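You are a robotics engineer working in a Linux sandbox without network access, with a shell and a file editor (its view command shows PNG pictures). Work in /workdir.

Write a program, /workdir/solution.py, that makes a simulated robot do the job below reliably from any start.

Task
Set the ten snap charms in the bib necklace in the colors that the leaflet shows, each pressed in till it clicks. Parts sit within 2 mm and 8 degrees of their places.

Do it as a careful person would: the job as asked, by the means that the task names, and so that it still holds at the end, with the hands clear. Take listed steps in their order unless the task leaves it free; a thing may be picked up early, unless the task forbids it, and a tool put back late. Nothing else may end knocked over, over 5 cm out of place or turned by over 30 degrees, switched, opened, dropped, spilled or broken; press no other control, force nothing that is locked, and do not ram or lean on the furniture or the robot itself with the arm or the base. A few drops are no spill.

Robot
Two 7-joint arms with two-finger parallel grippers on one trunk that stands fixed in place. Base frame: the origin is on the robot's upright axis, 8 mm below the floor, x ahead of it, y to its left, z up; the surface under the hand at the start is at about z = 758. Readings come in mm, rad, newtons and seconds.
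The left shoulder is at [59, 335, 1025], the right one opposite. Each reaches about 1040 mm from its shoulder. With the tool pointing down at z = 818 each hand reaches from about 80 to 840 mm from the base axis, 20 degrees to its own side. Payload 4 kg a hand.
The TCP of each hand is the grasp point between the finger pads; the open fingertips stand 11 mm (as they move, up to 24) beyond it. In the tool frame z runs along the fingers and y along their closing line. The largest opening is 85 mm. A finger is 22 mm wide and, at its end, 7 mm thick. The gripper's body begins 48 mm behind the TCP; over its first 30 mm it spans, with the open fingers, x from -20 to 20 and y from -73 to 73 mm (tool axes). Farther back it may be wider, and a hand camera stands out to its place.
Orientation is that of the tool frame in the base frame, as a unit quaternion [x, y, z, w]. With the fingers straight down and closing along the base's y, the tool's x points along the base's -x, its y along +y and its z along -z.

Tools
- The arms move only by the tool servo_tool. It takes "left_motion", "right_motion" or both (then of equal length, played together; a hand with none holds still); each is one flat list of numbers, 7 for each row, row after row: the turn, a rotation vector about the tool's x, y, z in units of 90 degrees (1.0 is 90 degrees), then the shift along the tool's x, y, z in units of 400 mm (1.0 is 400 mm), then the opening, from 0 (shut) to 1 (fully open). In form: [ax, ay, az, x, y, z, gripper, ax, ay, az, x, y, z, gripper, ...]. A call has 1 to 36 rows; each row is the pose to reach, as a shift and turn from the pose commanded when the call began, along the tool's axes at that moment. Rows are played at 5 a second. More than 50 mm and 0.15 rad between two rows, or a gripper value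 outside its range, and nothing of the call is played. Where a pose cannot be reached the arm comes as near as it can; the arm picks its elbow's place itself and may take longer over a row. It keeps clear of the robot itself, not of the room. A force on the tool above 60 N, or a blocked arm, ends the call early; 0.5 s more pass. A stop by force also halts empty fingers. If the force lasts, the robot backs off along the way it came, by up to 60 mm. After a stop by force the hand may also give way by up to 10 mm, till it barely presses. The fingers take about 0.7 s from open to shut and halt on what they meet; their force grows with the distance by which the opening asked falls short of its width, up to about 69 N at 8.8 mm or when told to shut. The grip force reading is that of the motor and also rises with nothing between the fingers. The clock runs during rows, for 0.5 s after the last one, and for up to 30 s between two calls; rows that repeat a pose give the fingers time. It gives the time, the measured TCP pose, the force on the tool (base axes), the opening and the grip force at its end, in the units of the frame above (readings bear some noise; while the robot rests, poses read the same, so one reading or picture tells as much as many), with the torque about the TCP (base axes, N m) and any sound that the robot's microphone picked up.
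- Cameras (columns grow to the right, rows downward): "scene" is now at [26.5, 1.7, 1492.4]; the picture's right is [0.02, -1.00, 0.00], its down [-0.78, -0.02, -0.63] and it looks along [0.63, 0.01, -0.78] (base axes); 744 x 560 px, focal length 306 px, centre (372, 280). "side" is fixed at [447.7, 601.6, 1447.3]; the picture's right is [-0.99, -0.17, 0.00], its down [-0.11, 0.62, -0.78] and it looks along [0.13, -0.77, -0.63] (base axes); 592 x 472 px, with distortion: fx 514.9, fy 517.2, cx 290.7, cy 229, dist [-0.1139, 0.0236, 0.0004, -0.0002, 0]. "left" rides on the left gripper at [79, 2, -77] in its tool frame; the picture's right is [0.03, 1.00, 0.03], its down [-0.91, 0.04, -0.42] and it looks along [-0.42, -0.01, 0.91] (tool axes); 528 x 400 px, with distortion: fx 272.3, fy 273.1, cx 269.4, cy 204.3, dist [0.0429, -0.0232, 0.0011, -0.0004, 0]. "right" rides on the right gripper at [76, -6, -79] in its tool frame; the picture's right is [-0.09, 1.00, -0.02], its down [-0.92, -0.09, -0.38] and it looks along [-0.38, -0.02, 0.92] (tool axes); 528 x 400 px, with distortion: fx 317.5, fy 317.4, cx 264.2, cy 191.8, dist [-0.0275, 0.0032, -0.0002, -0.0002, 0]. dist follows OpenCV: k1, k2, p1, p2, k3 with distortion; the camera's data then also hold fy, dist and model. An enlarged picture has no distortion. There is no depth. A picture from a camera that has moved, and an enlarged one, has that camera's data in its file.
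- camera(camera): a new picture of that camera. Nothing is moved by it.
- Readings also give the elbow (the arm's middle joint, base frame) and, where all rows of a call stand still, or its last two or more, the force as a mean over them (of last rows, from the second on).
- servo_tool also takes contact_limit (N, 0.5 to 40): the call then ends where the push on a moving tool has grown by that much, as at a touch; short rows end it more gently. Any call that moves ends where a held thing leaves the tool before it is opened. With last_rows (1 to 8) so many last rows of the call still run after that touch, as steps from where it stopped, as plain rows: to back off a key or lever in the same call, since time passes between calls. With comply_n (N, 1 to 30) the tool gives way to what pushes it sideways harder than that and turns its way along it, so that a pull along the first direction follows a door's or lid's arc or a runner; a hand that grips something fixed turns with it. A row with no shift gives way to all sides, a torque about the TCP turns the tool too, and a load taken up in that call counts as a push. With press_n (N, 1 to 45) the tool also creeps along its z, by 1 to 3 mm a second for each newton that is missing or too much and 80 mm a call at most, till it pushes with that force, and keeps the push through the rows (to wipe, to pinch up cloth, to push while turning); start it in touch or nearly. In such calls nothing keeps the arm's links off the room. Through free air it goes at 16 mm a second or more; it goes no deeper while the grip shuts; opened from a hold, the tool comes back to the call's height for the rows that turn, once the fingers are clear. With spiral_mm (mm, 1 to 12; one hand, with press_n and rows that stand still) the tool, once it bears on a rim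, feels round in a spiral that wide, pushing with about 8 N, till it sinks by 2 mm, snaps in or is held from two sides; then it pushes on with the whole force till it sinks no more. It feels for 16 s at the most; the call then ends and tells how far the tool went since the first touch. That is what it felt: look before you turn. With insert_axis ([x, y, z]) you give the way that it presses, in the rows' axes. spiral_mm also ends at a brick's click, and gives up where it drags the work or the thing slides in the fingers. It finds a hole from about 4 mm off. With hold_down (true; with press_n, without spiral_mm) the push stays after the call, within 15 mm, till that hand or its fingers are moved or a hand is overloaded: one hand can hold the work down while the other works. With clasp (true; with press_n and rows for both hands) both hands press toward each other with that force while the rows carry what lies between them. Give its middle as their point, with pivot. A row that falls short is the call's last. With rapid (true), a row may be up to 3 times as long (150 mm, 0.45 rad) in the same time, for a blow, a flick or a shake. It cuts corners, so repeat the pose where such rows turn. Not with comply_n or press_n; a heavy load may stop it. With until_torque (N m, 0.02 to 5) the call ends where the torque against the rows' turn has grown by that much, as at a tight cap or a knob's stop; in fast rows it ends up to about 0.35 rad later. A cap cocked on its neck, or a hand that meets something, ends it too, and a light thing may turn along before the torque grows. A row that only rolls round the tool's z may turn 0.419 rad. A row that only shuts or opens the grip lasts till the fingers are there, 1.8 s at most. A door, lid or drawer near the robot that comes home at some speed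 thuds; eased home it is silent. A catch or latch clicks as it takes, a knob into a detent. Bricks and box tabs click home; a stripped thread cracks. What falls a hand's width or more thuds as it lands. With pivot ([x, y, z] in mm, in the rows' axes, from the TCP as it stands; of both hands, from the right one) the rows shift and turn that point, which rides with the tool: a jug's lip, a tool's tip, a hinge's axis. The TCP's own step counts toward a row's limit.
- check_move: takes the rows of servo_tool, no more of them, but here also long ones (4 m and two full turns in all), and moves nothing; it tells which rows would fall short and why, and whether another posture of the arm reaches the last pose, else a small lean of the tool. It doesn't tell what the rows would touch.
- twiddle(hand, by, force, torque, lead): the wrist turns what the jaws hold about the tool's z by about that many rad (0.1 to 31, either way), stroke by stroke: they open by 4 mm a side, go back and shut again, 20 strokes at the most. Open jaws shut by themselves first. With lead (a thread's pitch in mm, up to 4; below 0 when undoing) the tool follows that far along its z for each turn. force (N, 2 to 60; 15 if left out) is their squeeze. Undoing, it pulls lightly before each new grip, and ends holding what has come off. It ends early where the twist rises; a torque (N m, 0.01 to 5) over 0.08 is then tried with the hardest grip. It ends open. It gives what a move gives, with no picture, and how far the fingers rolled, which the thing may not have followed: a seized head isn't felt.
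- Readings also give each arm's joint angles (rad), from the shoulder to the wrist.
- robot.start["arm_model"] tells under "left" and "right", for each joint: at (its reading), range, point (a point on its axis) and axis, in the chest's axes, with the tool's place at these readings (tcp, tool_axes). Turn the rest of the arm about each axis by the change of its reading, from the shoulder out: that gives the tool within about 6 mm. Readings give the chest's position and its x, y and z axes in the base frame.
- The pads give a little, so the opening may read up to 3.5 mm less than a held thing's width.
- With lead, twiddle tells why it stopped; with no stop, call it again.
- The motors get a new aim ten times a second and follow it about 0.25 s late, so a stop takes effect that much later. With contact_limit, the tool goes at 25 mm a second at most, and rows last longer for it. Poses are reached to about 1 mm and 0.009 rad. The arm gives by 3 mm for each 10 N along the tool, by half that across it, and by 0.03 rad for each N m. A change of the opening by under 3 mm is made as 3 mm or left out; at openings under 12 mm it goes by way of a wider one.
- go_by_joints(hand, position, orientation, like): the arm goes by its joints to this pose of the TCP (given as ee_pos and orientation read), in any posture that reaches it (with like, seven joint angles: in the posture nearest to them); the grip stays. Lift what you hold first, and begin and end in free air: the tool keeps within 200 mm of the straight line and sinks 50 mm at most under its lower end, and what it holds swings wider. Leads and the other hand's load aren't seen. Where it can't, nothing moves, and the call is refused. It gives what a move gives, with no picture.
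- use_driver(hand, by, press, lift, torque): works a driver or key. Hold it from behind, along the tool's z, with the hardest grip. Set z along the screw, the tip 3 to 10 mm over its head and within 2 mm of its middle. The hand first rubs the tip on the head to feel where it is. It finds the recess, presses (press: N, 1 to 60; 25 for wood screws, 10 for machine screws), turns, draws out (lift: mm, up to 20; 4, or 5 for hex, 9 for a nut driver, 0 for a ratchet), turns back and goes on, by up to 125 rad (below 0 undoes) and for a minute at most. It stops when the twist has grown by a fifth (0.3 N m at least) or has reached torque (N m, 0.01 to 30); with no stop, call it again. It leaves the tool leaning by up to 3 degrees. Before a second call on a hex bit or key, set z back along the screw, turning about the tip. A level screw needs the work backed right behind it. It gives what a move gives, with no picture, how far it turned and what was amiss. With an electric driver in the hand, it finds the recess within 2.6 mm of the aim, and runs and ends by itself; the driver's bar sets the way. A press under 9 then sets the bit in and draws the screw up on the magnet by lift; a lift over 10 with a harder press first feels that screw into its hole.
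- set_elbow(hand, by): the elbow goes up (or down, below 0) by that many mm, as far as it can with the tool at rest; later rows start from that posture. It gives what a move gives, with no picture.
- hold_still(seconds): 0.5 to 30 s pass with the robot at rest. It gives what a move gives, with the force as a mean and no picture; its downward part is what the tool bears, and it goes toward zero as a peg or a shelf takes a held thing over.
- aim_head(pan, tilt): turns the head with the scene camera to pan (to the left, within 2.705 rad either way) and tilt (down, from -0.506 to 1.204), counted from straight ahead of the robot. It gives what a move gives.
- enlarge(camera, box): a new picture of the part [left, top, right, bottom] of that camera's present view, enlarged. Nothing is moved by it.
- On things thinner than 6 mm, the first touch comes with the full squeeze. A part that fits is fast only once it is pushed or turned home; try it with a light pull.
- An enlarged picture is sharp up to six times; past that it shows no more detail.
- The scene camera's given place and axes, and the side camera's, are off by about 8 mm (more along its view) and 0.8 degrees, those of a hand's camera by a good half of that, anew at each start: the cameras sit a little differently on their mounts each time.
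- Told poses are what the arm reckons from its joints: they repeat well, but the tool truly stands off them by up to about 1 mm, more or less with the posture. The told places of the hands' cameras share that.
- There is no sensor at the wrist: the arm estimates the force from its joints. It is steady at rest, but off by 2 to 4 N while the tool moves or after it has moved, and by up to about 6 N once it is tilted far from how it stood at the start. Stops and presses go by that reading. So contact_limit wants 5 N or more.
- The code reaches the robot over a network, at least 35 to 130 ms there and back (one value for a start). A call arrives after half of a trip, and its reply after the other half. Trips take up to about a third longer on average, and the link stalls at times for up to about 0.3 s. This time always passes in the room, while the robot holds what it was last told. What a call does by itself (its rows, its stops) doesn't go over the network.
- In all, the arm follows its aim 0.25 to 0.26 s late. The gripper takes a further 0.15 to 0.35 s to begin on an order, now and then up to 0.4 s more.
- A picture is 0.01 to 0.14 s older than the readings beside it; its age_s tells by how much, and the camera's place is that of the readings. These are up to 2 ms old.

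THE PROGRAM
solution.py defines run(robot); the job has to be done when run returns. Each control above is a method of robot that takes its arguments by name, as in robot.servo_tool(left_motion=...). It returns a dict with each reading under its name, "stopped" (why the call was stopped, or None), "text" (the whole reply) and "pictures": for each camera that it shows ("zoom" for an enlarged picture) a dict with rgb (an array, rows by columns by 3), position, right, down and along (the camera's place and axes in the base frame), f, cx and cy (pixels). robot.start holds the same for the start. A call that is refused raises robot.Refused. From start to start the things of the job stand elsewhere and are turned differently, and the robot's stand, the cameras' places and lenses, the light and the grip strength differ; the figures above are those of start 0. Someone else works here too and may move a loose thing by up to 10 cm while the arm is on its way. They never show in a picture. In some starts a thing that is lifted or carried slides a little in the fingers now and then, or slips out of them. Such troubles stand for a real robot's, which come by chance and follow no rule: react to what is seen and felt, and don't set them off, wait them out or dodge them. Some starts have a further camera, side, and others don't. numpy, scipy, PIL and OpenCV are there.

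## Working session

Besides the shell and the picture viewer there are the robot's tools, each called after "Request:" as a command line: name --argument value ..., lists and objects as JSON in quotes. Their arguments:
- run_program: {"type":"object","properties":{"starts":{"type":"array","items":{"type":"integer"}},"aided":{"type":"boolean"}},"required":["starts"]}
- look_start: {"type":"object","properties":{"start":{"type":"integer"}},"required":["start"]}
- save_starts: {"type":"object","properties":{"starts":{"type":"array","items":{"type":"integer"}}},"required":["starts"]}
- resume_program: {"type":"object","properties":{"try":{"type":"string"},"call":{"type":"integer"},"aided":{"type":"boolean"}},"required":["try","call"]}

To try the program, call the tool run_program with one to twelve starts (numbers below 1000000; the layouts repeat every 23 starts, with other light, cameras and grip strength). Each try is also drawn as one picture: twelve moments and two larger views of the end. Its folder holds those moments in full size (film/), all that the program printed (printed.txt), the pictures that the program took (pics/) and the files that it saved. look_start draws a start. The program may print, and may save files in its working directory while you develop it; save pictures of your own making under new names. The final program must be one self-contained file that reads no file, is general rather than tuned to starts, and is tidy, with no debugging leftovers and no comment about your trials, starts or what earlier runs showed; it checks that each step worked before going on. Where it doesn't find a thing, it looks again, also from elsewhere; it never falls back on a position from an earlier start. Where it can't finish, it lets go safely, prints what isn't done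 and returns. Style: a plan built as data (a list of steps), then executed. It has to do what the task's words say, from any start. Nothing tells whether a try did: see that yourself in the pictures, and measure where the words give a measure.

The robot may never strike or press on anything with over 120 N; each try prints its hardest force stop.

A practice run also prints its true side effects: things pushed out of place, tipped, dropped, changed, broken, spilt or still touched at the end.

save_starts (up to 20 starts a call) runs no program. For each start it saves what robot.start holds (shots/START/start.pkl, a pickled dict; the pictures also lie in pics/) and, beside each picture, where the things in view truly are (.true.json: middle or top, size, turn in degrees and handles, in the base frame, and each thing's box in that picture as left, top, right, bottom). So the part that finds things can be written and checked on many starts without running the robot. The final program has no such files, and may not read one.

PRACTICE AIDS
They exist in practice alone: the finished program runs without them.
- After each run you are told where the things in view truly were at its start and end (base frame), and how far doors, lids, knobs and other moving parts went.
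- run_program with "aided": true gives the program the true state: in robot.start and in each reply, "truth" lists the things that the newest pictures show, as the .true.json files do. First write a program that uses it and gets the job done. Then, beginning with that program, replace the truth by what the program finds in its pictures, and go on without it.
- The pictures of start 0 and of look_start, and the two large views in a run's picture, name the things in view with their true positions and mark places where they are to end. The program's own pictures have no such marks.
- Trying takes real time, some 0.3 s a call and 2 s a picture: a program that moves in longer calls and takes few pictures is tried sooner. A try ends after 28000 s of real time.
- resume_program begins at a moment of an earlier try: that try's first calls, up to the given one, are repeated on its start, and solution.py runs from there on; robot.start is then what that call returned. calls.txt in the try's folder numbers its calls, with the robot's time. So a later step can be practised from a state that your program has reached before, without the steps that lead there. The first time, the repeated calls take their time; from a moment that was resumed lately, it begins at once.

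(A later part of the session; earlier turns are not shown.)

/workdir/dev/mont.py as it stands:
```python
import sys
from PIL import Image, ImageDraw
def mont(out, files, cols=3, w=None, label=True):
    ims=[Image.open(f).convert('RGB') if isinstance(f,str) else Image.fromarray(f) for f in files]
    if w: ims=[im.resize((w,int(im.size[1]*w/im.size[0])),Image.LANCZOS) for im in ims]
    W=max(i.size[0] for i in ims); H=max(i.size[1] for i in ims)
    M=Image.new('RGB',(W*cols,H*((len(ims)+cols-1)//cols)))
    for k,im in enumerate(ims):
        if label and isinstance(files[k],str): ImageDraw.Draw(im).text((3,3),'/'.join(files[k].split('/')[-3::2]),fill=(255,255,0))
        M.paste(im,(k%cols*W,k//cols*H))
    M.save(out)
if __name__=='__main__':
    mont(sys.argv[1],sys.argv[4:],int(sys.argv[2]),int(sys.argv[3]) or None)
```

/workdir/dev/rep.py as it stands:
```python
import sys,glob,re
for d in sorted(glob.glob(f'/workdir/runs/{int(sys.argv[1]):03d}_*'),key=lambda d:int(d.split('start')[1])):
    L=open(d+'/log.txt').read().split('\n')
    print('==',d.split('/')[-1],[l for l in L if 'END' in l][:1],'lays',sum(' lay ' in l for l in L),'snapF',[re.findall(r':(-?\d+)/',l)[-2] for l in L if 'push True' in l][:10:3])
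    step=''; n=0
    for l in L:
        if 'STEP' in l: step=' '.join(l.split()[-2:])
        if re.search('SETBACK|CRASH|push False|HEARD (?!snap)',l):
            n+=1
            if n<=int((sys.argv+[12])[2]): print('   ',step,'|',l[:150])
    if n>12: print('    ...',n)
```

Request:
run_program --starts '[13,17,12,16,20,4,25,26]' --aided true

```text
start 13: the program ran to its end; ended at 749 s after 492 calls; force stops 0; side effects: none; picture: runs/027_start13/film.png
truly, at the start (base frame, mm): necklace board middle [549.0, -241.0, 771.0], turned -95.0 degrees; snap charm middle [578.0, -6.0, 778.0], turned 86.0 degrees; snap charm middle [745.0, -43.0, 766.0], turned -154.0 degrees; snap charm middle [595.0, 43.0, 766.0], turned 64.0 degrees; snap charm middle [772.0, -103.0, 766.0], turned -93.0 degrees; snap charm middle [554.0, -62.0, 780.0], turned -93.0 degrees; snap charm middle [593.0, -64.0, 780.0], turned -93.0 degrees; snap charm middle [515.0, -3.0, 778.0], turned 175.0 degrees; snap charm middle [619.0, -7.0, 778.0], turned 27.0 degrees; snap charm middle [682.0, 59.0, 766.0], turned -61.0 degrees; snap charm middle [632.0, -100.0, 766.0], turned -122.0 degrees; leaflet middle [802.0, -424.0, 952.0], turned -94.0 degrees; label printer print button middle [819.0, -230.0, 845.0], slid to -0.0 (shut 0.0, open 2.0); charm holder middle [594.0, -44.0, 767.0], turned -93.0 degrees; label printer power button middle [824.0, -162.0, 845.0], slid to -0.0 (shut 0.0, open 2.0); tape roll middle [864.0, -375.0, 1240.0], turned -95.0 degrees
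truly, at the end (base frame, mm): necklace board middle [549.0, -241.0, 771.0], turned -95.0 degrees; snap charm middle [568.0, -191.0, 789.0], turned 54.0 degrees; snap charm middle [561.0, -259.0, 789.0], turned 168.0 degrees; snap charm middle [564.0, -225.0, 789.0], turned -10.0 degrees; snap charm middle [558.0, -294.0, 789.0], turned 73.0 degrees; snap charm middle [536.0, -205.0, 789.0], turned -103.0 degrees; snap charm middle [533.0, -239.0, 789.0], turned -92.0 degrees; snap charm middle [530.0, -274.0, 789.0], turned -145.0 degrees; snap charm middle [505.0, -219.0, 789.0], turned 12.0 degrees; snap charm middle [502.0, -254.0, 789.0], turned -84.0 degrees; snap charm middle [474.0, -234.0, 789.0], turned -74.0 degrees; flower brooch middle [584.0, 406.0, 762.0], turned 176.0 degrees; order slip middle [581.0, 296.0, 758.0], turned -94.0 degrees; bead bracelet middle [611.0, 505.0, 764.0]
truly, parts that move: label printer print button slides from 0 (shut) to 2 (open) mm: -0 at the start, -0 to -0 on the way, -0 at the end; label printer power button slides from 0 (shut) to 2 (open) mm: -0 at the start, -0 to -0 on the way, -0 at the end; label printer lid turns from 0 (shut) to 100 (open) degrees: -0 at the start, -0 to -0 on the way, -0 at the end; seal embosser handle turns from 0 (shut) to 18 (open) degrees: -0 at the start, -0 to -0 on the way, -0 at the end; code scanner power button slides from 0 (shut) to 2 (open) mm: -0 at the start, -0 to -0 on the way, -0 at the end
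All ten charms have clicked into their sockets.

start 17: the program ran to its end; ended at 720 s after 443 calls; force stops 0; side effects: none; picture: runs/027_start17/film.png
truly, at the start (base frame, mm): necklace board middle [626.0, -167.0, 755.0], turned -94.0 degrees; snap charm middle [714.0, 150.0, 749.0], turned 94.0 degrees; snap charm middle [862.0, 23.0, 749.0], turned -166.0 degrees; snap charm middle [608.0, 99.0, 762.0], turned -100.0 degrees; snap charm middle [660.0, 141.0, 749.0], turned -115.0 degrees; snap charm middle [676.0, 103.0, 761.0], turned 62.0 degrees; snap charm middle [601.0, 57.0, 762.0], turned -100.0 degrees; snap charm middle [778.0, 5.0, 749.0], turned 177.0 degrees; snap charm middle [710.0, 39.0, 762.0], turned -100.0 degrees; snap charm middle [752.0, 110.0, 749.0], turned -8.0 degrees; snap charm middle [674.0, 45.0, 762.0], turned -100.0 degrees; charm holder middle [678.0, 66.0, 749.0], turned -100.0 degrees; order slip middle [714.0, 427.0, 741.0], turned -100.0 degrees; leaflet middle [862.0, -311.0, 936.0], turned -100.0 degrees
truly, at the end (base frame, mm): necklace board middle [626.0, -167.0, 755.0], turned -94.0 degrees; snap charm middle [644.0, -115.0, 772.0], turned 70.0 degrees; snap charm middle [639.0, -185.0, 772.0], turned -59.0 degrees; snap charm middle [642.0, -150.0, 772.0], turned -49.0 degrees; snap charm middle [637.0, -220.0, 772.0], turned 168.0 degrees; snap charm middle [608.0, -201.0, 772.0], turned 70.0 degrees; snap charm middle [610.0, -166.0, 772.0], turned -173.0 degrees; snap charm middle [613.0, -131.0, 772.0], turned -154.0 degrees; snap charm middle [581.0, -146.0, 772.0], turned -113.0 degrees; snap charm middle [579.0, -181.0, 772.0], turned -109.0 degrees; snap charm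 middle [550.0, -161.0, 772.0], turned -100.0 degrees; bracelet sleeve middle [582.0, -656.0, 747.0], turned -100.0 degrees
truly, parts that move: label printer print button slides from 0 (shut) to 2 (open) mm: -0 at the start, -0 to -0 on the way, -0 at the end; label printer power button slides from 0 (shut) to 2 (open) mm: -0 at the start, -0 to -0 on the way, -0 at the end; seal embosser handle turns from 0 (shut) to 18 (open) degrees: -0 at the start, -0 to -0 on the way, -0 at the end; label printer lid turns from 0 (shut) to 100 (open) degrees: -0 at the start, -0 to -0 on the way, -0 at the end; impulse sealer jaw turns from 0 (shut) to 24 (open) degrees: -0 at the start, -0 to -0 on the way, -0 at the end
All ten charms have clicked into their sockets.

start 12: the program ran to its end; ended at 708 s after 447 calls; force stops 0; side effects: none; picture: runs/027_start12/film.png
truly, at the start (base frame, mm): necklace board middle [628.0, -127.0, 772.0], turned -93.0 degrees; snap charm middle [713.0, 200.0, 767.0], turned 9.0 degrees; snap charm middle [674.0, 83.0, 781.0], turned -108.0 degrees; snap charm middle [687.0, 146.0, 779.0], turned -89.0 degrees; snap charm middle [624.0, 212.0, 767.0], turned 170.0 degrees; snap charm middle [603.0, 106.0, 781.0], turned -108.0 degrees; snap charm middle [724.0, 84.0, 779.0], turned 43.0 degrees; snap charm middle [582.0, 160.0, 781.0], turned -108.0 degrees; snap charm middle [749.0, 191.0, 767.0], turned 149.0 degrees; snap charm middle [636.0, 35.0, 767.0], turned 14.0 degrees; snap charm middle [639.0, 94.0, 781.0], turned -108.0 degrees; charm holder middle [646.0, 115.0, 768.0], turned -108.0 degrees; leaflet middle [841.0, -278.0, 954.0], turned -94.0 degrees; order slip middle [622.0, 442.0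, 760.0], turned -93.0 degrees; label printer print button middle [866.0, -81.0, 847.0], slid to -0.0 (shut 0.0, open 2.0); hang tag middle [746.0, 415.0, 760.0], turned -88.0 degrees
truly, at the end (base frame, mm): necklace board middle [627.0, -128.0, 772.0], turned -93.0 degrees; snap charm middle [644.0, -79.0, 789.0], turned -16.0 degrees; snap charm middle [642.0, -112.0, 789.0], turned -171.0 degrees; snap charm middle [640.0, -145.0, 789.0], turned -88.0 degrees; snap charm middle [638.0, -178.0, 789.0], turned 152.0 degrees; snap charm middle [614.0, -94.0, 789.0], turned -78.0 degrees; snap charm middle [612.0, -127.0, 789.0], turned -44.0 degrees; snap charm middle [610.0, -160.0, 789.0], turned 177.0 degrees; snap charm middle [583.0, -142.0, 789.0], turned -75.0 degrees; snap charm middle [585.0, -109.0, 789.0], turned 17.0 degrees; snap charm middle [555.0, -123.0, 789.0], turned -99.0 degrees; order slip middle [622.0, 442.0, 760.0], turned -93.0 degrees; flower brooch middle [624.0, 552.0, 764.0], turned 177.0 degrees; bracelet sleeve middle [609.0, -649.0, 766.0], turned -93.0 degrees
truly, parts that move: label printer print button slides from 0 (shut) to 2 (open) mm: -0 at the start, -0 to -0 on the way, -0 at the end; label printer power button slides from 0 (shut) to 2 (open) mm: -0 at the start, -0 to -0 on the way, -0 at the end; seal embosser handle turns from 0 (shut) to 18 (open) degrees: -0 at the start, -0 to -0 on the way, -0 at the end; code scanner power button slides from 0 (shut) to 2 (open) mm: -0 at the start, -0 to -0 on the way, -0 at the end; label printer lid turns from 0 (shut) to 100 (open) degrees: -0 at the start, -0 to -0 on the way, -0 at the end; impulse sealer jaw turns from 0 (shut) to 24 (open) degrees: -0 at the start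, -0 to -0 on the way, -0 at the end
All ten charms have clicked into their sockets.

start 16: the program ran to its end; ended at 49 s after 68 calls; force stops 0; side effects: none; picture: runs/027_start16/film.png
truly, at the start (base frame, mm): necklace board middle [591.0, 3.0, 758.0], turned 122.0 degrees; snap charm middle [716.0, 226.0, 753.0], turned -141.0 degrees; snap charm middle [561.0, 171.0, 753.0], turned 3.0 degrees; snap charm middle [500.0, 257.0, 765.0], turned -150.0 degrees; snap charm middle [610.0, 349.0, 753.0], turned 93.0 degrees; snap charm middle [651.0, 336.0, 753.0], turned 26.0 degrees; snap charm middle [525.0, 206.0, 766.0], turned -80.0 degrees; snap charm middle [658.0, 147.0, 753.0], turned 15.0 degrees; snap charm middle [656.0, 267.0, 765.0], turned -34.0 degrees; snap charm middle [549.0, 301.0, 753.0], turned -100.0 degrees; snap charm middle [596.0, 203.0, 765.0], turned -55.0 degrees; charm holder middle [599.0, 239.0, 754.0], turned -80.0 degrees; order slip middle [503.0, 573.0, 745.0], turned -79.0 degrees; code scanner power button middle [886.0, 349.0, 1009.0], slid to -0.0 (shut 0.0, open 2.0); hang tag middle [630.0, 576.0, 745.0], turned -74.0 degrees; eyelet press lever middle [757.0, 701.0, 999.0], turned to -0.0 degrees (shut 0.0, open 50.0)
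truly, at the end (base frame, mm): necklace board middle [591.0, 3.0, 758.0], turned 122.0 degrees; snap charm middle [716.0, 226.0, 753.0], turned -141.0 degrees; snap charm middle [561.0, 171.0, 753.0], turned 3.0 degrees; snap charm middle [500.0, 257.0, 765.0], turned -150.0 degrees; snap charm middle [610.0, 349.0, 753.0], turned 93.0 degrees; snap charm middle [651.0, 336.0, 753.0], turned 26.0 degrees; snap charm middle [525.0, 206.0, 766.0], turned -80.0 degrees; snap charm middle [658.0, 147.0, 753.0], turned 15.0 degrees; snap charm middle [656.0, 267.0, 765.0], turned -34.0 degrees; snap charm middle [549.0, 301.0, 753.0], turned -100.0 degrees; snap charm middle [596.0, 203.0, 765.0], turned -55.0 degrees; order slip middle [503.0, 573.0, 745.0], turned -79.0 degrees; flower brooch middle [478.0, 680.0, 749.0], turned -169.0 degrees; charm holder middle [599.0, 239.0, 754.0], turned -80.0 degrees; hang tag middle [630.0, 576.0, 745.0], turned -74.0 degrees
truly, parts that move: code scanner power button slides from 0 (shut) to 2 (open) mm: -0 at the start, -0 to -0 on the way, -0 at the end; eyelet press lever turns from 0 (shut) to 50 (open) degrees: -0 at the start, -0 to -0 on the way, -0 at the end
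Not done: read the leaflet (the leaflet cannot be read); measure the necklace; match the cameras; set the charm in socket 1; set the charm in socket 2; set the charm in socket 3; set the charm in socket 4; set the charm in socket 5; set the charm in socket 6; set the charm in socket 7; set the charm in socket 8; set the charm in socket 9; set the charm in socket 10; clear the hands and check the necklace

start 20: the program ran to its end; ended at 809 s after 497 calls; force stops 0; side effects: none; picture: runs/027_start20/film.png
truly, at the start (base frame, mm): necklace board middle [674.0, -122.0, 770.0], turned -80.0 degrees; snap charm middle [761.0, 27.0, 765.0], turned -86.0 degrees; snap charm middle [630.0, 54.0, 778.0], turned -83.0 degrees; snap charm middle [584.0, 67.0, 777.0], turned 133.0 degrees; snap charm middle [744.0, 156.0, 765.0], turned -38.0 degrees; snap charm middle [626.0, 126.0, 766.0], turned -167.0 degrees; snap charm middle [712.0, 31.0, 765.0], turned -86.0 degrees; snap charm middle [720.0, 86.0, 777.0], turned 161.0 degrees; snap charm middle [704.0, 148.0, 765.0], turned -78.0 degrees; snap charm middle [651.0, 159.0, 765.0], turned -146.0 degrees; snap charm middle [779.0, 99.0, 765.0], turned -96.0 degrees; order slip middle [608.0, 421.0, 758.0], turned -85.0 degrees; charm holder middle [666.0, 78.0, 766.0], turned -83.0 degrees; flower brooch middle [593.0, 531.0, 762.0], turned -175.0 degrees; hang tag middle [734.0, 412.0, 758.0], turned -80.0 degrees; gift box lid middle [723.0, 536.0, 785.0], turned -172.0 degrees
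truly, at the end (base frame, mm): necklace board middle [673.0, -122.0, 770.0], turned -80.0 degrees; snap charm middle [678.0, -72.0, 787.0], turned -76.0 degrees; snap charm middle [684.0, -104.0, 787.0], turned -157.0 degrees; snap charm middle [689.0, -135.0, 787.0], turned 48.0 degrees; snap charm middle [694.0, -167.0, 787.0], turned -109.0 degrees; snap charm middle [664.0, -156.0, 787.0], turned 115.0 degrees; snap charm middle [659.0, -124.0, 787.0], turned -29.0 degrees; snap charm middle [654.0, -93.0, 787.0], turned 132.0 degrees; snap charm middle [634.0, -144.0, 787.0], turned -156.0 degrees; snap charm middle [629.0, -113.0, 787.0], turned -137.0 degrees; snap charm middle [605.0, -133.0, 787.0], turned -120.0 degrees; order slip middle [608.0, 421.0, 758.0], turned -85.0 degrees; flower brooch middle [593.0, 531.0, 762.0], turned -175.0 degrees; bead bracelet middle [605.0, 632.0, 764.0]
truly, parts that move: label printer print button slides from 0 (shut) to 2 (open) mm: -0 at the start, -0 to -0 on the way, -0 at the end; label printer power button slides from 0 (shut) to 2 (open) mm: -0 at the start, -0 to -0 on the way, -0 at the end; seal embosser handle turns from 0 (shut) to 18 (open) degrees: -0 at the start, -0 to -0 on the way, -0 at the end; label printer lid turns from 0 (shut) to 100 (open) degrees: -0 at the start, -0 to -0 on the way, -0 at the end; code scanner power button slides from 0 (shut) to 2 (open) mm: -0 at the start, -0 to -0 on the way, -0 at the end; impulse sealer jaw turns from 0 (shut) to 24 (open) degrees: -0 at the start, -0 to -0 on the way, -0 at the end
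All ten charms have clicked into their sockets.

start 4: the program ran to its end; ended at 619 s after 412 calls; force stops 0; side effects: none; picture: runs/027_start4/film.png
truly, at the start (base frame, mm): necklace board middle [577.0, -209.0, 770.0], turned 129.0 degrees; snap charm middle [533.0, 17.0, 781.0], turned -108.0 degrees; snap charm middle [603.0, 20.0, 776.0], turned 16.0 degrees; snap charm middle [710.0, 52.0, 776.0], turned 66.0 degrees; snap charm middle [624.0, 74.0, 764.0], turned -66.0 degrees; snap charm middle [578.0, -19.0, 777.0], turned -86.0 degrees; snap charm middle [618.0, -16.0, 777.0], turned -86.0 degrees; snap charm middle [670.0, 13.0, 776.0], turned 135.0 degrees; snap charm middle [628.0, 130.0, 764.0], turned 112.0 degrees; snap charm middle [580.0, 80.0, 764.0], turned 101.0 degrees; snap charm middle [548.0, -39.0, 776.0], turned -10.0 degrees; charm holder middle [616.0, 6.0, 765.0], turned -86.0 degrees; order slip middle [578.0, 364.0, 757.0], turned -90.0 degrees
truly, at the end (base frame, mm): necklace board middle [577.0, -208.0, 770.0], turned 129.0 degrees; snap charm middle [599.0, -257.0, 787.0], turned -166.0 degrees; snap charm middle [577.0, -230.0, 787.0], turned -52.0 degrees; snap charm middle [555.0, -203.0, 787.0], turned 12.0 degrees; snap charm middle [534.0, -176.0, 787.0], turned -64.0 degrees; snap charm middle [611.0, -225.0, 787.0], turned -91.0 degrees; snap charm middle [590.0, -198.0, 787.0], turned -62.0 degrees; snap charm middle [568.0, -171.0, 787.0], turned 84.0 degrees; snap charm middle [602.0, -166.0, 787.0], turned 79.0 degrees; snap charm middle [624.0, -193.0, 787.0], turned 66.0 degrees; snap charm middle [637.0, -161.0, 787.0], turned 31.0 degrees; flower brooch middle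 [573.0, 474.0, 760.0], turned -180.0 degrees; order slip middle [578.0, 364.0, 757.0], turned -90.0 degrees; bead bracelet middle [593.0, 574.0, 763.0]; gift box lid middle [703.0, 470.0, 783.0], turned -177.0 degrees
truly, parts that move: label printer print button slides from 0 (shut) to 2 (open) mm: -0 at the start, -0 to -0 on the way, -0 at the end; label printer power button slides from 0 (shut) to 2 (open) mm: -0 at the start, -0 to -0 on the way, -0 at the end; label printer lid turns from 0 (shut) to 100 (open) degrees: -0 at the start, -0 to -0 on the way, -0 at the end; code scanner power button slides from 0 (shut) to 2 (open) mm: -0 at the start, -0 to -0 on the way, -0 at the end; seal embosser handle turns from 0 (shut) to 18 (open) degrees: -0 at the start, -0 to -0 on the way, -0 at the end
All ten charms have clicked into their sockets.

start 25: the program ran to its end; ended at 697 s after 426 calls; force stops 0; side effects: none; picture: runs/027_start25/film.png
truly, at the start (base frame, mm): necklace board middle [620.0, -130.0, 753.0], turned 157.0 degrees; snap charm middle [589.0, 188.0, 748.0], turned 16.0 degrees; snap charm middle [662.0, 129.0, 762.0], turned -79.0 degrees; snap charm middle [637.0, 160.0, 761.0], turned -162.0 degrees; snap charm middle [582.0, 230.0, 748.0], turned 146.0 degrees; snap charm middle [539.0, 123.0, 761.0], turned 157.0 degrees; snap charm middle [545.0, 88.0, 761.0], turned -86.0 degrees; snap charm middle [588.0, 76.0, 748.0], turned 114.0 degrees; snap charm middle [652.0, 209.0, 748.0], turned 113.0 degrees; snap charm middle [777.0, 193.0, 748.0], turned -92.0 degrees; snap charm middle [684.0, 130.0, 761.0], turned -101.0 degrees; charm holder middle [618.0, 140.0, 750.0], turned -79.0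 degrees; order slip middle [511.0, 476.0, 741.0], turned -79.0 degrees; hang tag middle [638.0, 480.0, 741.0], turned -74.0 degrees; code scanner power button middle [896.0, 256.0, 1005.0], slid to -0.0 (shut 0.0, open 2.0); flower brooch middle [485.0, 583.0, 745.0], turned -169.0 degrees
truly, at the end (base frame, mm): necklace board middle [619.0, -131.0, 753.0], turned 157.0 degrees; snap charm middle [569.0, -125.0, 770.0], turned -82.0 degrees; snap charm middle [599.0, -137.0, 770.0], turned -109.0 degrees; snap charm middle [629.0, -149.0, 770.0], turned 155.0 degrees; snap charm middle [658.0, -162.0, 770.0], turned 119.0 degrees; snap charm middle [654.0, -130.0, 770.0], turned 75.0 degrees; snap charm middle [625.0, -117.0, 770.0], turned -80.0 degrees; snap charm middle [595.0, -105.0, 770.0], turned 157.0 degrees; snap charm middle [650.0, -98.0, 770.0], turned 74.0 degrees; snap charm middle [620.0, -86.0, 770.0], turned -128.0 degrees; snap charm middle [646.0, -66.0, 770.0], turned -103.0 degrees; order slip middle [511.0, 476.0, 741.0], turned -79.0 degrees; flower brooch middle [485.0, 583.0, 745.0], turned -169.0 degrees; bead bracelet middle [486.0, 685.0, 747.0]; gift box lid middle [614.0, 603.0, 768.0], turned -166.0 degrees; hang tag middle [638.0, 480.0, 741.0], turned -74.0 degrees
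truly, parts that move: code scanner power button slides from 0 (shut) to 2 (open) mm: -0 at the start, -0 to -0 on the way, -0 at the end; label printer print button slides from 0 (shut) to 2 (open) mm: -0 at the start, -0 to -0 on the way, -0 at the end; label printer power button slides from 0 (shut) to 2 (open) mm: -0 at the start, -0 to -0 on the way, -0 at the end; seal embosser handle turns from 0 (shut) to 18 (open) degrees: -0 at the start, -0 to -0 on the way, -0 at the end; label printer lid turns from 0 (shut) to 100 (open) degrees: -0 at the start, -0 to -0 on the way, -0 at the end
All ten charms have clicked into their sockets.

start 26: the program ran to its end; ended at 2486 s after 1368 calls; force stops 0; side effects: embosser was pushed out of place; picture: runs/027_start26/film.png
truly, at the start (base frame, mm): necklace board middle [540.0, -36.0, 761.0], turned -120.0 degrees; snap charm middle [526.0, 155.0, 768.0], turned -92.0 degrees; snap charm middle [621.0, 255.0, 755.0], turned -95.0 degrees; snap charm middle [543.0, 266.0, 755.0], turned -91.0 degrees; snap charm middle [478.0, 211.0, 768.0], turned -19.0 degrees; snap charm middle [603.0, 152.0, 768.0], turned -92.0 degrees; snap charm middle [488.0, 156.0, 768.0], turned -92.0 degrees; snap charm middle [604.0, 192.0, 768.0], turned -92.0 degrees; snap charm middle [581.0, 270.0, 755.0], turned -39.0 degrees; snap charm middle [689.0, 171.0, 755.0], turned 39.0 degrees; snap charm middle [565.0, 153.0, 768.0], turned -92.0 degrees; order slip middle [514.0, 530.0, 747.0], turned -87.0 degrees; hang tag middle [640.0, 516.0, 747.0], turned -82.0 degrees; eyelet press lever middle [783.0, 622.0, 1002.0], turned to -0.0 degrees (shut 0.0, open 50.0); flower brooch middle [504.0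, 639.0, 751.0], turned -177.0 degrees; gift box lid middle [634.0, 640.0, 774.0], turned -174.0 degrees
truly, at the end (base frame, mm): necklace board middle [600.0, 303.0, 778.0], turned -102.0 degrees; snap charm middle [625.0, 348.0, 807.0], turned -56.0 degrees; snap charm middle [617.0, 314.0, 800.0], turned -105.0 degrees; snap charm middle [610.0, 279.0, 792.0], turned -64.0 degrees; snap charm middle [602.0, 245.0, 785.0], turned -40.0 degrees; snap charm middle [591.0, 338.0, 803.0], turned -64.0 degrees; snap charm middle [583.0, 303.0, 797.0], turned -44.0 degrees; snap charm middle [633.0, 409.0, 768.0], turned -78.0 degrees; snap charm middle [652.0, 448.0, 755.0], turned -68.0 degrees; snap charm middle [630.0, 100.0, 755.0], turned 172.0 degrees; snap charm middle [607.0, 360.0, 768.0], turned -74.0 degrees; order slip middle [514.0, 530.0, 747.0], turned -87.0 degrees; charm holder middle [601.0, 379.0, 756.0], turned -75.0 degrees; flower brooch middle [504.0, 639.0, 751.0], turned -177.0 degrees; bracelet sleeve middle [617.0, -557.0, 753.0], turned -87.0 degrees; hang tag middle [640.0, 516.0, 747.0], turned -82.0 degrees
truly, parts that move: eyelet press lever turns from 0 (shut) to 50 (open) degrees: -0 at the start, -0 to -0 on the way, -0 at the end; label printer print button slides from 0 (shut) to 2 (open) mm: -0 at the start, -0 to -0 on the way, -0 at the end; label printer power button slides from 0 (shut) to 2 (open) mm: -0 at the start, -0 to -0 on the way, -0 at the end; label printer lid turns from 0 (shut) to 100 (open) degrees: -0 at the start, -0 to -0 on the way, -0 at the end; code scanner power button slides from 0 (shut) to 2 (open) mm: -0 at the start, -0 to -0 on the way, -0 at the end; seal embosser handle turns from 0 (shut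) to 18 (open) degrees: -0 at the start, -0 to -0 on the way, -0 at the end; eyelet press ram slides from 0 (shut) to 55 (open) mm: -0 at the start, -0 to -0 on the way, -0 at the end
Not done: set the charm in socket 6 (no charm is where one was seen); set the charm in socket 7 (no charm is where one was seen); set the charm in socket 8 (the socket is no longer where it was); set the charm in socket 9 (no charm is where one was seen); set the charm in socket 10 (no charm is where one was seen); clear the hands and check the necklace (no teal charm shows in socket 1)
```

```bash
cd /workdir && python dev/rep.py 27 | cut -c1-150 | awk '/start26/{c=1} {if(c){n++; if(n>14) next}} /start4/{c=0} {print}'; python dev/lays.py 27
```

```text
== 027_start4 [' 412   618 END empty [] cpu 74 pics 112'] lays 0 snapF ['15', '21', '15', '15']
== 027_start12 [' 447   706 END empty [] cpu 88 pics 118'] lays 2 snapF ['13', '18', '15', '14']
== 027_start13 [' 492   748 END empty [] cpu 86 pics 126'] lays 2 snapF ['17', '19', '14', '17']
    2 blue |  105   163 SETBACK the charm is no longer where it was
== 027_start16 ['  68    48 END empty [0, 1, 2, 3, 4, 5, 6, 7, 8, 9] cpu 21 pics 54'] lays 0 snapF []
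    the leaflet |   13    21 SETBACK the leaflet cannot be read
    the leaflet |   24    27 SETBACK the leaflet cannot be read
    the leaflet |   35    32 SETBACK the leaflet cannot be read
    the leaflet |   46    38 SETBACK the leaflet cannot be read
    the leaflet |   57    43 SETBACK the leaflet cannot be read
    the leaflet |   68    48 SETBACK the leaflet cannot be read
== 027_start17 [' 443   718 END empty [] cpu 107 pics 118'] lays 2 snapF ['14', '18', '12', '15']
== 027_start20 [' 497   808 END empty [] cpu 96 pics 133'] lays 2 snapF ['18', '17', '15', '16']
    7 pink |  313   518 push False 1.3/0.5:3/1 1.2/0.4:6/1 1.1/0.4:10/1 0.8/0.2:12/1 -0.6/0.2:15/1 -0.9/0.1:19/1 -1.0/0.2:21/1 -1.0/0.4:25/1 -1.1/0.5:
    7 pink |  316   521 SETBACK the charm did not go into the socket
    7 pink |  382   632 push False 1.0/0.5:4/1 0.9/0.5:9/1 0.6/0.4:14/1 -0.1/0.1:17/1 -0.4/0.3:23/1 -0.5/0.5:28/2 -0.6/0.6:32/1 -0.2/0.8:37/1 -0.3/0.9
== 027_start25 [' 426   696 END empty [] cpu 102 pics 118'] lays 1 snapF ['18', '19', '14', '19']
== 027_start26 ['1368  2423 END empty [5, 6, 7, 8, 9] cpu 840 pics 561'] lays 13 snapF ['23', '18']
    6 red |  266   414 push False 0.9/0.3:5/1 0.8/0.2:11/1 0.6/0.1:15/2 0.0/0.7:21/2 0.0/0.8:27/1 -0.1/1.0:33/1 -0.1/1.1:39/1 -0.1/1.3:43/1 -0.1/1.5:5
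    6 red |  284   438 push False 0.5/0.5:4/1 0.5/0.4:9/1 0.4/0.2:15/3 0.3/0.1:21/1 0.2/0.1:26/2 0.1/0.3:32/1 0.1/0.5:37/1 -0.0/0.6:43/2 0.2/0.8:48/1 
    6 red |  285   438 SETBACK the charm did not click
    6 red |  314   505 SETBACK the socket is no longer where it was
    6 red |  316   510 SETBACK the arm fell short of a pose
    6 red |  320   515   HEARD pop
    6 red |  320   515 SETBACK the hand met something: stopped in row 1 (left hand): the force on the tool changed by as much as was asked; the comman
    6 red |  337   551 SETBACK no charm is where one was seen
    6 red |  351   580 SETBACK no charm is where one was seen
    6 red |  365   616 SETBACK no charm is where one was seen
    6 red |  439   750 SETBACK the charm has another colour
    6 red |  462   790 SETBACK no charm is where one was seen
    ... 60
  0 (s26:1003 was 0 x-8 lean 30 drop 0) -> 180 T180 mv 349
  0 (s26:1038 was 0 x-7 lean 30 drop 0) -> 34 T180 mv 434
  1 (s26:782 was 0 x-7 lean 45 drop 0) -> 0 T0 mv 10
  1 (s26:809 was 0 x-8 lean 39 drop 0) -> 0 T0 mv 5
  1 (s26:838 was 0 x-8 lean 21 drop 0) -> 0 T0 mv 1
  2 (s26:974 was 0 x-8 lean 24 drop 0) -> 0 T0 mv 2
 28 (s25:338 was 30 x-7 lean 54 drop 0) -> 30 T31 mv 15
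 32 (s20:269 was 90 x-10 lean -6 drop 0) -> 0 T31 mv 10
 43 (s13:242 was 89 x2 lean -45 drop 1) -> 0 T0 mv 4
 44 (s20:341 was 90 x3 lean -45 drop 0) -> 0 T0 mv 6
 45 (s17:161 was 90 x2 lean -45 drop 1) -> 0 T0 mv 5
 45 (s26:422 was 90 x-3 lean 45 drop 0) -> 0 T0 mv 5
 46 (s12:373 was 91 x3 lean -45 drop 1) -> 0 T0 mv 3
 90 (s26:391 was 180 x-6 lean -33 drop 2) -> 90 T90 mv 17
 95 (s12:346 was 180 x-6 lean -39 drop 2) -> 91 T90 mv 19
 95 (s13:216 was 180 x-5 lean -39 drop 2) -> 90 T90 mv 18
 95 (s17:138 was 180 x-8 lean -33 drop 2) -> 91 T90 mv 17
```

View /workdir/runs/027_start26/film.png

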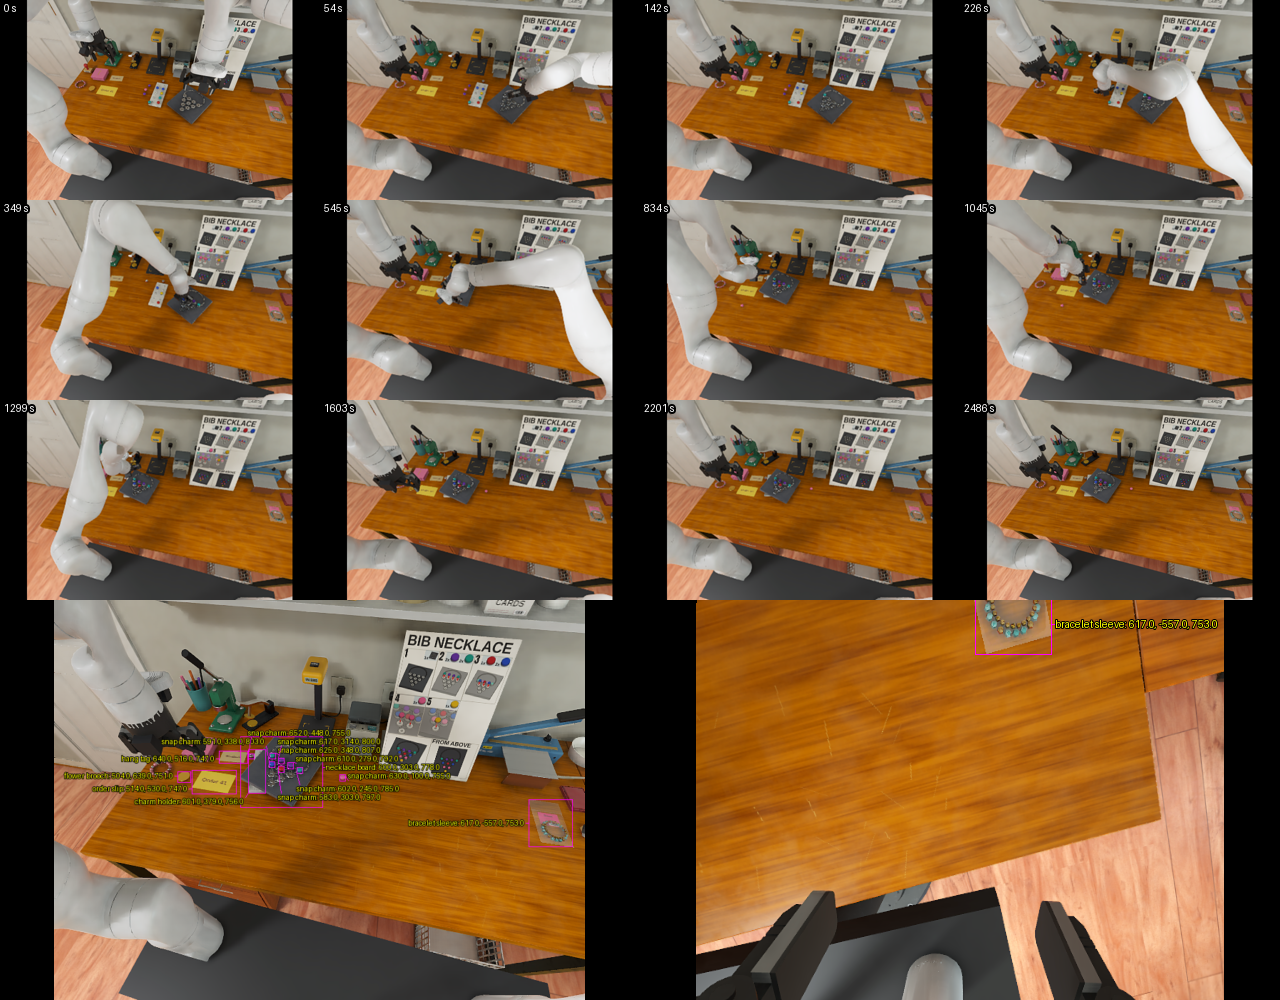

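```bash
cd /workdir && sed -n '/^ 2[5-9][0-9] /p;/^ 3[01][0-9] /p' runs/027_start26/log.txt | cut -c1-230 | grep -v views; echo; sed -n '/^ 30[0-9] /p;/^ 31[0-9] /p;/^ 3[6-9][0-9] /p' runs/027_start20/log.txt | cut -c1-260| grep -v views
```

```text
 254   398   lower 10 [ 0.4 -0.1  0. ]
 255   398 refind [-0.2  0.2 -0. ] 0.74 err [ 0.2 -0.4 -0.3] T0
 256   399   lower 6 [ 0.2 -0.   0.3]
 266   414 push False 0.9/0.3:5/1 0.8/0.2:11/1 0.6/0.1:15/2 0.0/0.7:21/2 0.0/0.8:27/1 -0.1/1.0:33/1 -0.1/1.1:39/1 -0.1/1.3:43/1 -0.1/1.5:51/2 0.1/0.7:2/2
 267   416   HEARD snap
 269   417 refind [-0.3  0.1  0. ] 0.82 err [-0.3  0.5  0.7] T0
 269   417 seat cost 0.3 lean 25 yaw 39 side 0 open 28
 274   423   lower 6 [-0.3  0.2 -0.2]
 284   438 push False 0.5/0.5:4/1 0.5/0.4:9/1 0.4/0.2:15/3 0.3/0.1:21/1 0.2/0.1:26/2 0.1/0.3:32/1 0.1/0.5:37/1 -0.0/0.6:43/2 0.2/0.8:48/1 0.5/0.3:2/1
 285   438 SETBACK the charm did not click
 289   442 survey [525.4 -28.2 774.3] 239.2 1.086 [565.7 172.1 758.5] ye565,152:0.96 bl605,190:0.94 re524,-28:0.92 pi660,284:0.91 pi687,168:0.91 pi774,444:0.62 pi776,409:0.56 ye772,425:0.56 ye809,12:0.55 ye890,-15:0.53 ye832,-15:0
 289   442 choose red [524.6 -28.3 780.5] tilt 0 az 0 tr 0.92
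 297   471 fit left 2 red [525.  -28.2 781.4] tilt 0 az 0 tr 0.78 err [-1.  -0.2  0.6] T0
 300   478 fit left 3 red [525.  -28.3 781.4] tilt 0 az 0 tr 0.80 err [-1.  -0.3  0.5] T0
 300   478 grasp left True cost 4.0 lean 0 yaw 2 side 0 open 29 [ 8.5 -0.  19.1] clear [2.6 8.2]
 303   492 refind [-0.2  0.5  0.1] 0.78 err [-1.2  0.3  0.6] T0
 307   497   lower 0 [-0.2 -0.7  0.3]
 309   501 held True [ 8.3 -0.  18.8] lam 0 w -0.4
 309   501 seat cost 1.8 lean 0 yaw -13 side 0 open 28
 314   505 SETBACK the socket is no longer where it was
 314   505 lay cost 0.2 lean 0 yaw -3 side 0 open 26 [531.7 310.4 775.2] tilt 0
 316   510 SETBACK the arm fell short of a pose
 317   511 lay cost 0.3 lean 0 yaw 39 side 0 open 26 [533.6 304.8 775.2] tilt 0

 300   500   lower 10 [0.6 0.2 0.4]
 301   500 refind [ 0.3 -0.3  0. ] 0.89 err [ 0.7  0.  -0.4] T1
 302   501   lower 6 [-0.1 -0.  -0.2]
 312   516   STOP stopped in row 4 (left hand): the arm was blocked; the commanded pose is now the measured one
 313   518 push False 1.3/0.5:3/1 1.2/0.4:6/1 1.1/0.4:10/1 0.8/0.2:12/1 -0.6/0.2:15/1 -0.9/0.1:19/1 -1.0/0.2:21/1 -1.0/0.4:25/1 -1.1/0.5:28/1 -1.0/0.4:32/0 28.4/9.6:-0/3
 316   521 refind [-1.3 -3.3  0. ] 0.21 err [-30.5   7.9   0.2] T0
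 316   521 SETBACK the charm did not go into the socket
 360   601 refind [-0.1  0.3 -0. ] 0.87 err [-0.3  0.4 -0.3] T0
 363   605   lower 0 [-0.5  0.4 -0.2]
 365   608 held True [-7.8  0.  19.8] lam 22 w -0.5
 365   608 seat cost 5.7 lean 22 yaw -19 side 0 open 22
 369   614   lower 10 [-0.4 -0.   0.1]
 370   614 refind [-0.   0.1  0. ] 0.69 err [ 0.3 -0.2 -0.7] T1
 371   615   lower 6 [0.  0.3 0. ]
 382   632 push False 1.0/0.5:4/1 0.9/0.5:9/1 0.6/0.4:14/1 -0.1/0.1:17/1 -0.4/0.3:23/1 -0.5/0.5:28/2 -0.6/0.6:32/1 -0.2/0.8:37/1 -0.3/0.9:42/1 -0.4/1.1:47/2 0.2/0.1:2/3
 385   635 refind [-0.3 -0.2  0.1] 0.72 err [ 0.3 -0.5 -0.8] T0
 385   635 seat cost 0.3 lean 25 yaw 16 side 0 open 25
 390   643   lower 6 [-0.3  0.1 -0.3]
 394   649   HEARD snap
 395   650 push True 1.1/0.8:3/1 1.0/0.8:6/2 0.8/0.9:11/2 -0.2/0.4:15/3 0.0/0.7:2/0
 396   651 STEP set the charm in socket 8 purple
```

```bash
cd /workdir && sed -n 1,75p parts/c_vision.py; ls runs/027_start16/pics | head -20; python dev/mont.py view/a.png 3 500 $(ls runs/027_start16/pics/*.png | sed -n '4,9p')
```

```text
# ---------------------------------------------------------------- colours

COLOURS = {'yellow': (0.19, 0.24), 'teal': (-0.26, 0.035), 'blue': (-0.21, -0.21), 'purple': (0.0, -0.23),
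           'pink': (0.14, -0.065), 'red': (0.40, -0.02)}
# A charm's side is lit by the desk and takes on its hue: there, pink can hardly be told from red.
FAMILIES = {('yellow',): [COLOURS['yellow'], (0.09, 0.14)],
            ('teal',): [COLOURS['teal'], (-0.16, 0.05)],
            ('blue',): [COLOURS['blue'], (-0.13, -0.17)],
            ('purple',): [COLOURS['purple'], (0.11, -0.21)],
            ('pink', 'red'): [(0.08, -0.05), COLOURS['pink'], (0.27, -0.05), COLOURS['red']],
            ('wood',): [(0.3, 0.17), (0.42, 0.13), (0.18, 0.09)],
            ('grey',): [(0.005, 0.01)]}
FELT = np.array([0.985, 0.995, 1.02])


def blur(layer, sigma):
    return cv2.GaussianBlur(np.asarray(layer, np.float32), (0, 0), sigma)


def ramp(value, start, end):
    return np.clip((value - start) / (end - start), 0, 1).astype(np.float32)


def morph(mask, operation, width):
    kernel = cv2.getStructuringElement(cv2.MORPH_ELLIPSE, (int(width) | 1,) * 2)
    return cv2.morphologyEx(mask.astype(np.uint8), operation, kernel)


def shades(rgb):
    """Two measures of tint that don't depend on brightness, and the logarithm of the brightness."""
    red, green, blue = np.moveaxis(np.asarray(rgb, np.float32) + 2, -1, 0)
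    total = red + green + blue
    return np.stack([(red - (green + blue) / 2) / total, 0.866 * (green - blue) / total, np.log(total)], -1)


def tint_misfit(shade, tints):
    """Squared distance from the nearest of the tints; paler or deeper counts for less than another hue."""
    misfits = []
    for x, y in tints:
        depth = math.hypot(x, y)
        deeper = (shade[..., 0] * x + shade[..., 1] * y) / depth - depth
        aside = (shade[..., 1] * x - shade[..., 0] * y) / depth
        misfits.append((deeper / (0.025 + 0.17 * depth)) ** 2 + (aside / (0.025 + 0.04 * depth)) ** 2)
    return np.min(misfits, axis=0)


def family_of(colour):
    return next((family for family in FAMILIES if colour in family), ())


def family_shares(shade):
    misfits = np.array([tint_misfit(shade, tints) for tints in FAMILIES.values()])
    odds = np.exp((misfits.min(0) - misfits) / 2)
    return {family: share for family, share in zip(FAMILIES, odds / odds.sum(0)) if family[0] in COLOURS}


def name_colour(shade, among=COLOURS):
    return min(among, key=lambda colour: tint_misfit(shade, [COLOURS[colour]]))


def unlike_desk(shade, wood, reach, keep_out=None):
    """By how many of its own spreads each pixel differs from the desk within about `reach` pixels."""
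    small = np.ascontiguousarray(shade[2::4, 2::4])
    likely = norm(small[..., :2] - wood) < 0.4 * norm(wood)
    bare = likely = likely if keep_out is None else likely & ~keep_out[2::4, 2::4]
    if bare.mean() < 0.1:
        return norm(shade[..., :2] - wood) / 0.02
    for _ in range(4):
        usual = ((blur(small * bare[..., None], reach / 4) + 0.02 * small[bare].mean(0))
                 / (blur(bare, reach / 4)[..., None] + 0.02))
        spread = np.cov((small - usual)[bare].T) + np.diag([0.006, 0.006, 0.15]) ** 2
        whiten = np.linalg.cholesky(np.linalg.inv(spread)).astype(np.float32)
        bare = likely & (norm((small - usual) @ whiten) < 2.5)
000_left.json
000_left.png
000_right.json
000_right.png
000_scene.json
000_scene.png
000_side.json
000_side.png
005_zoom.json
005_zoom.png
006_zoom.json
006_zoom.png
007_zoom.json
007_zoom.png
008_zoom.json
008_zoom.png
009_zoom.json
009_zoom.png
010_zoom.json
010_zoom.png
```

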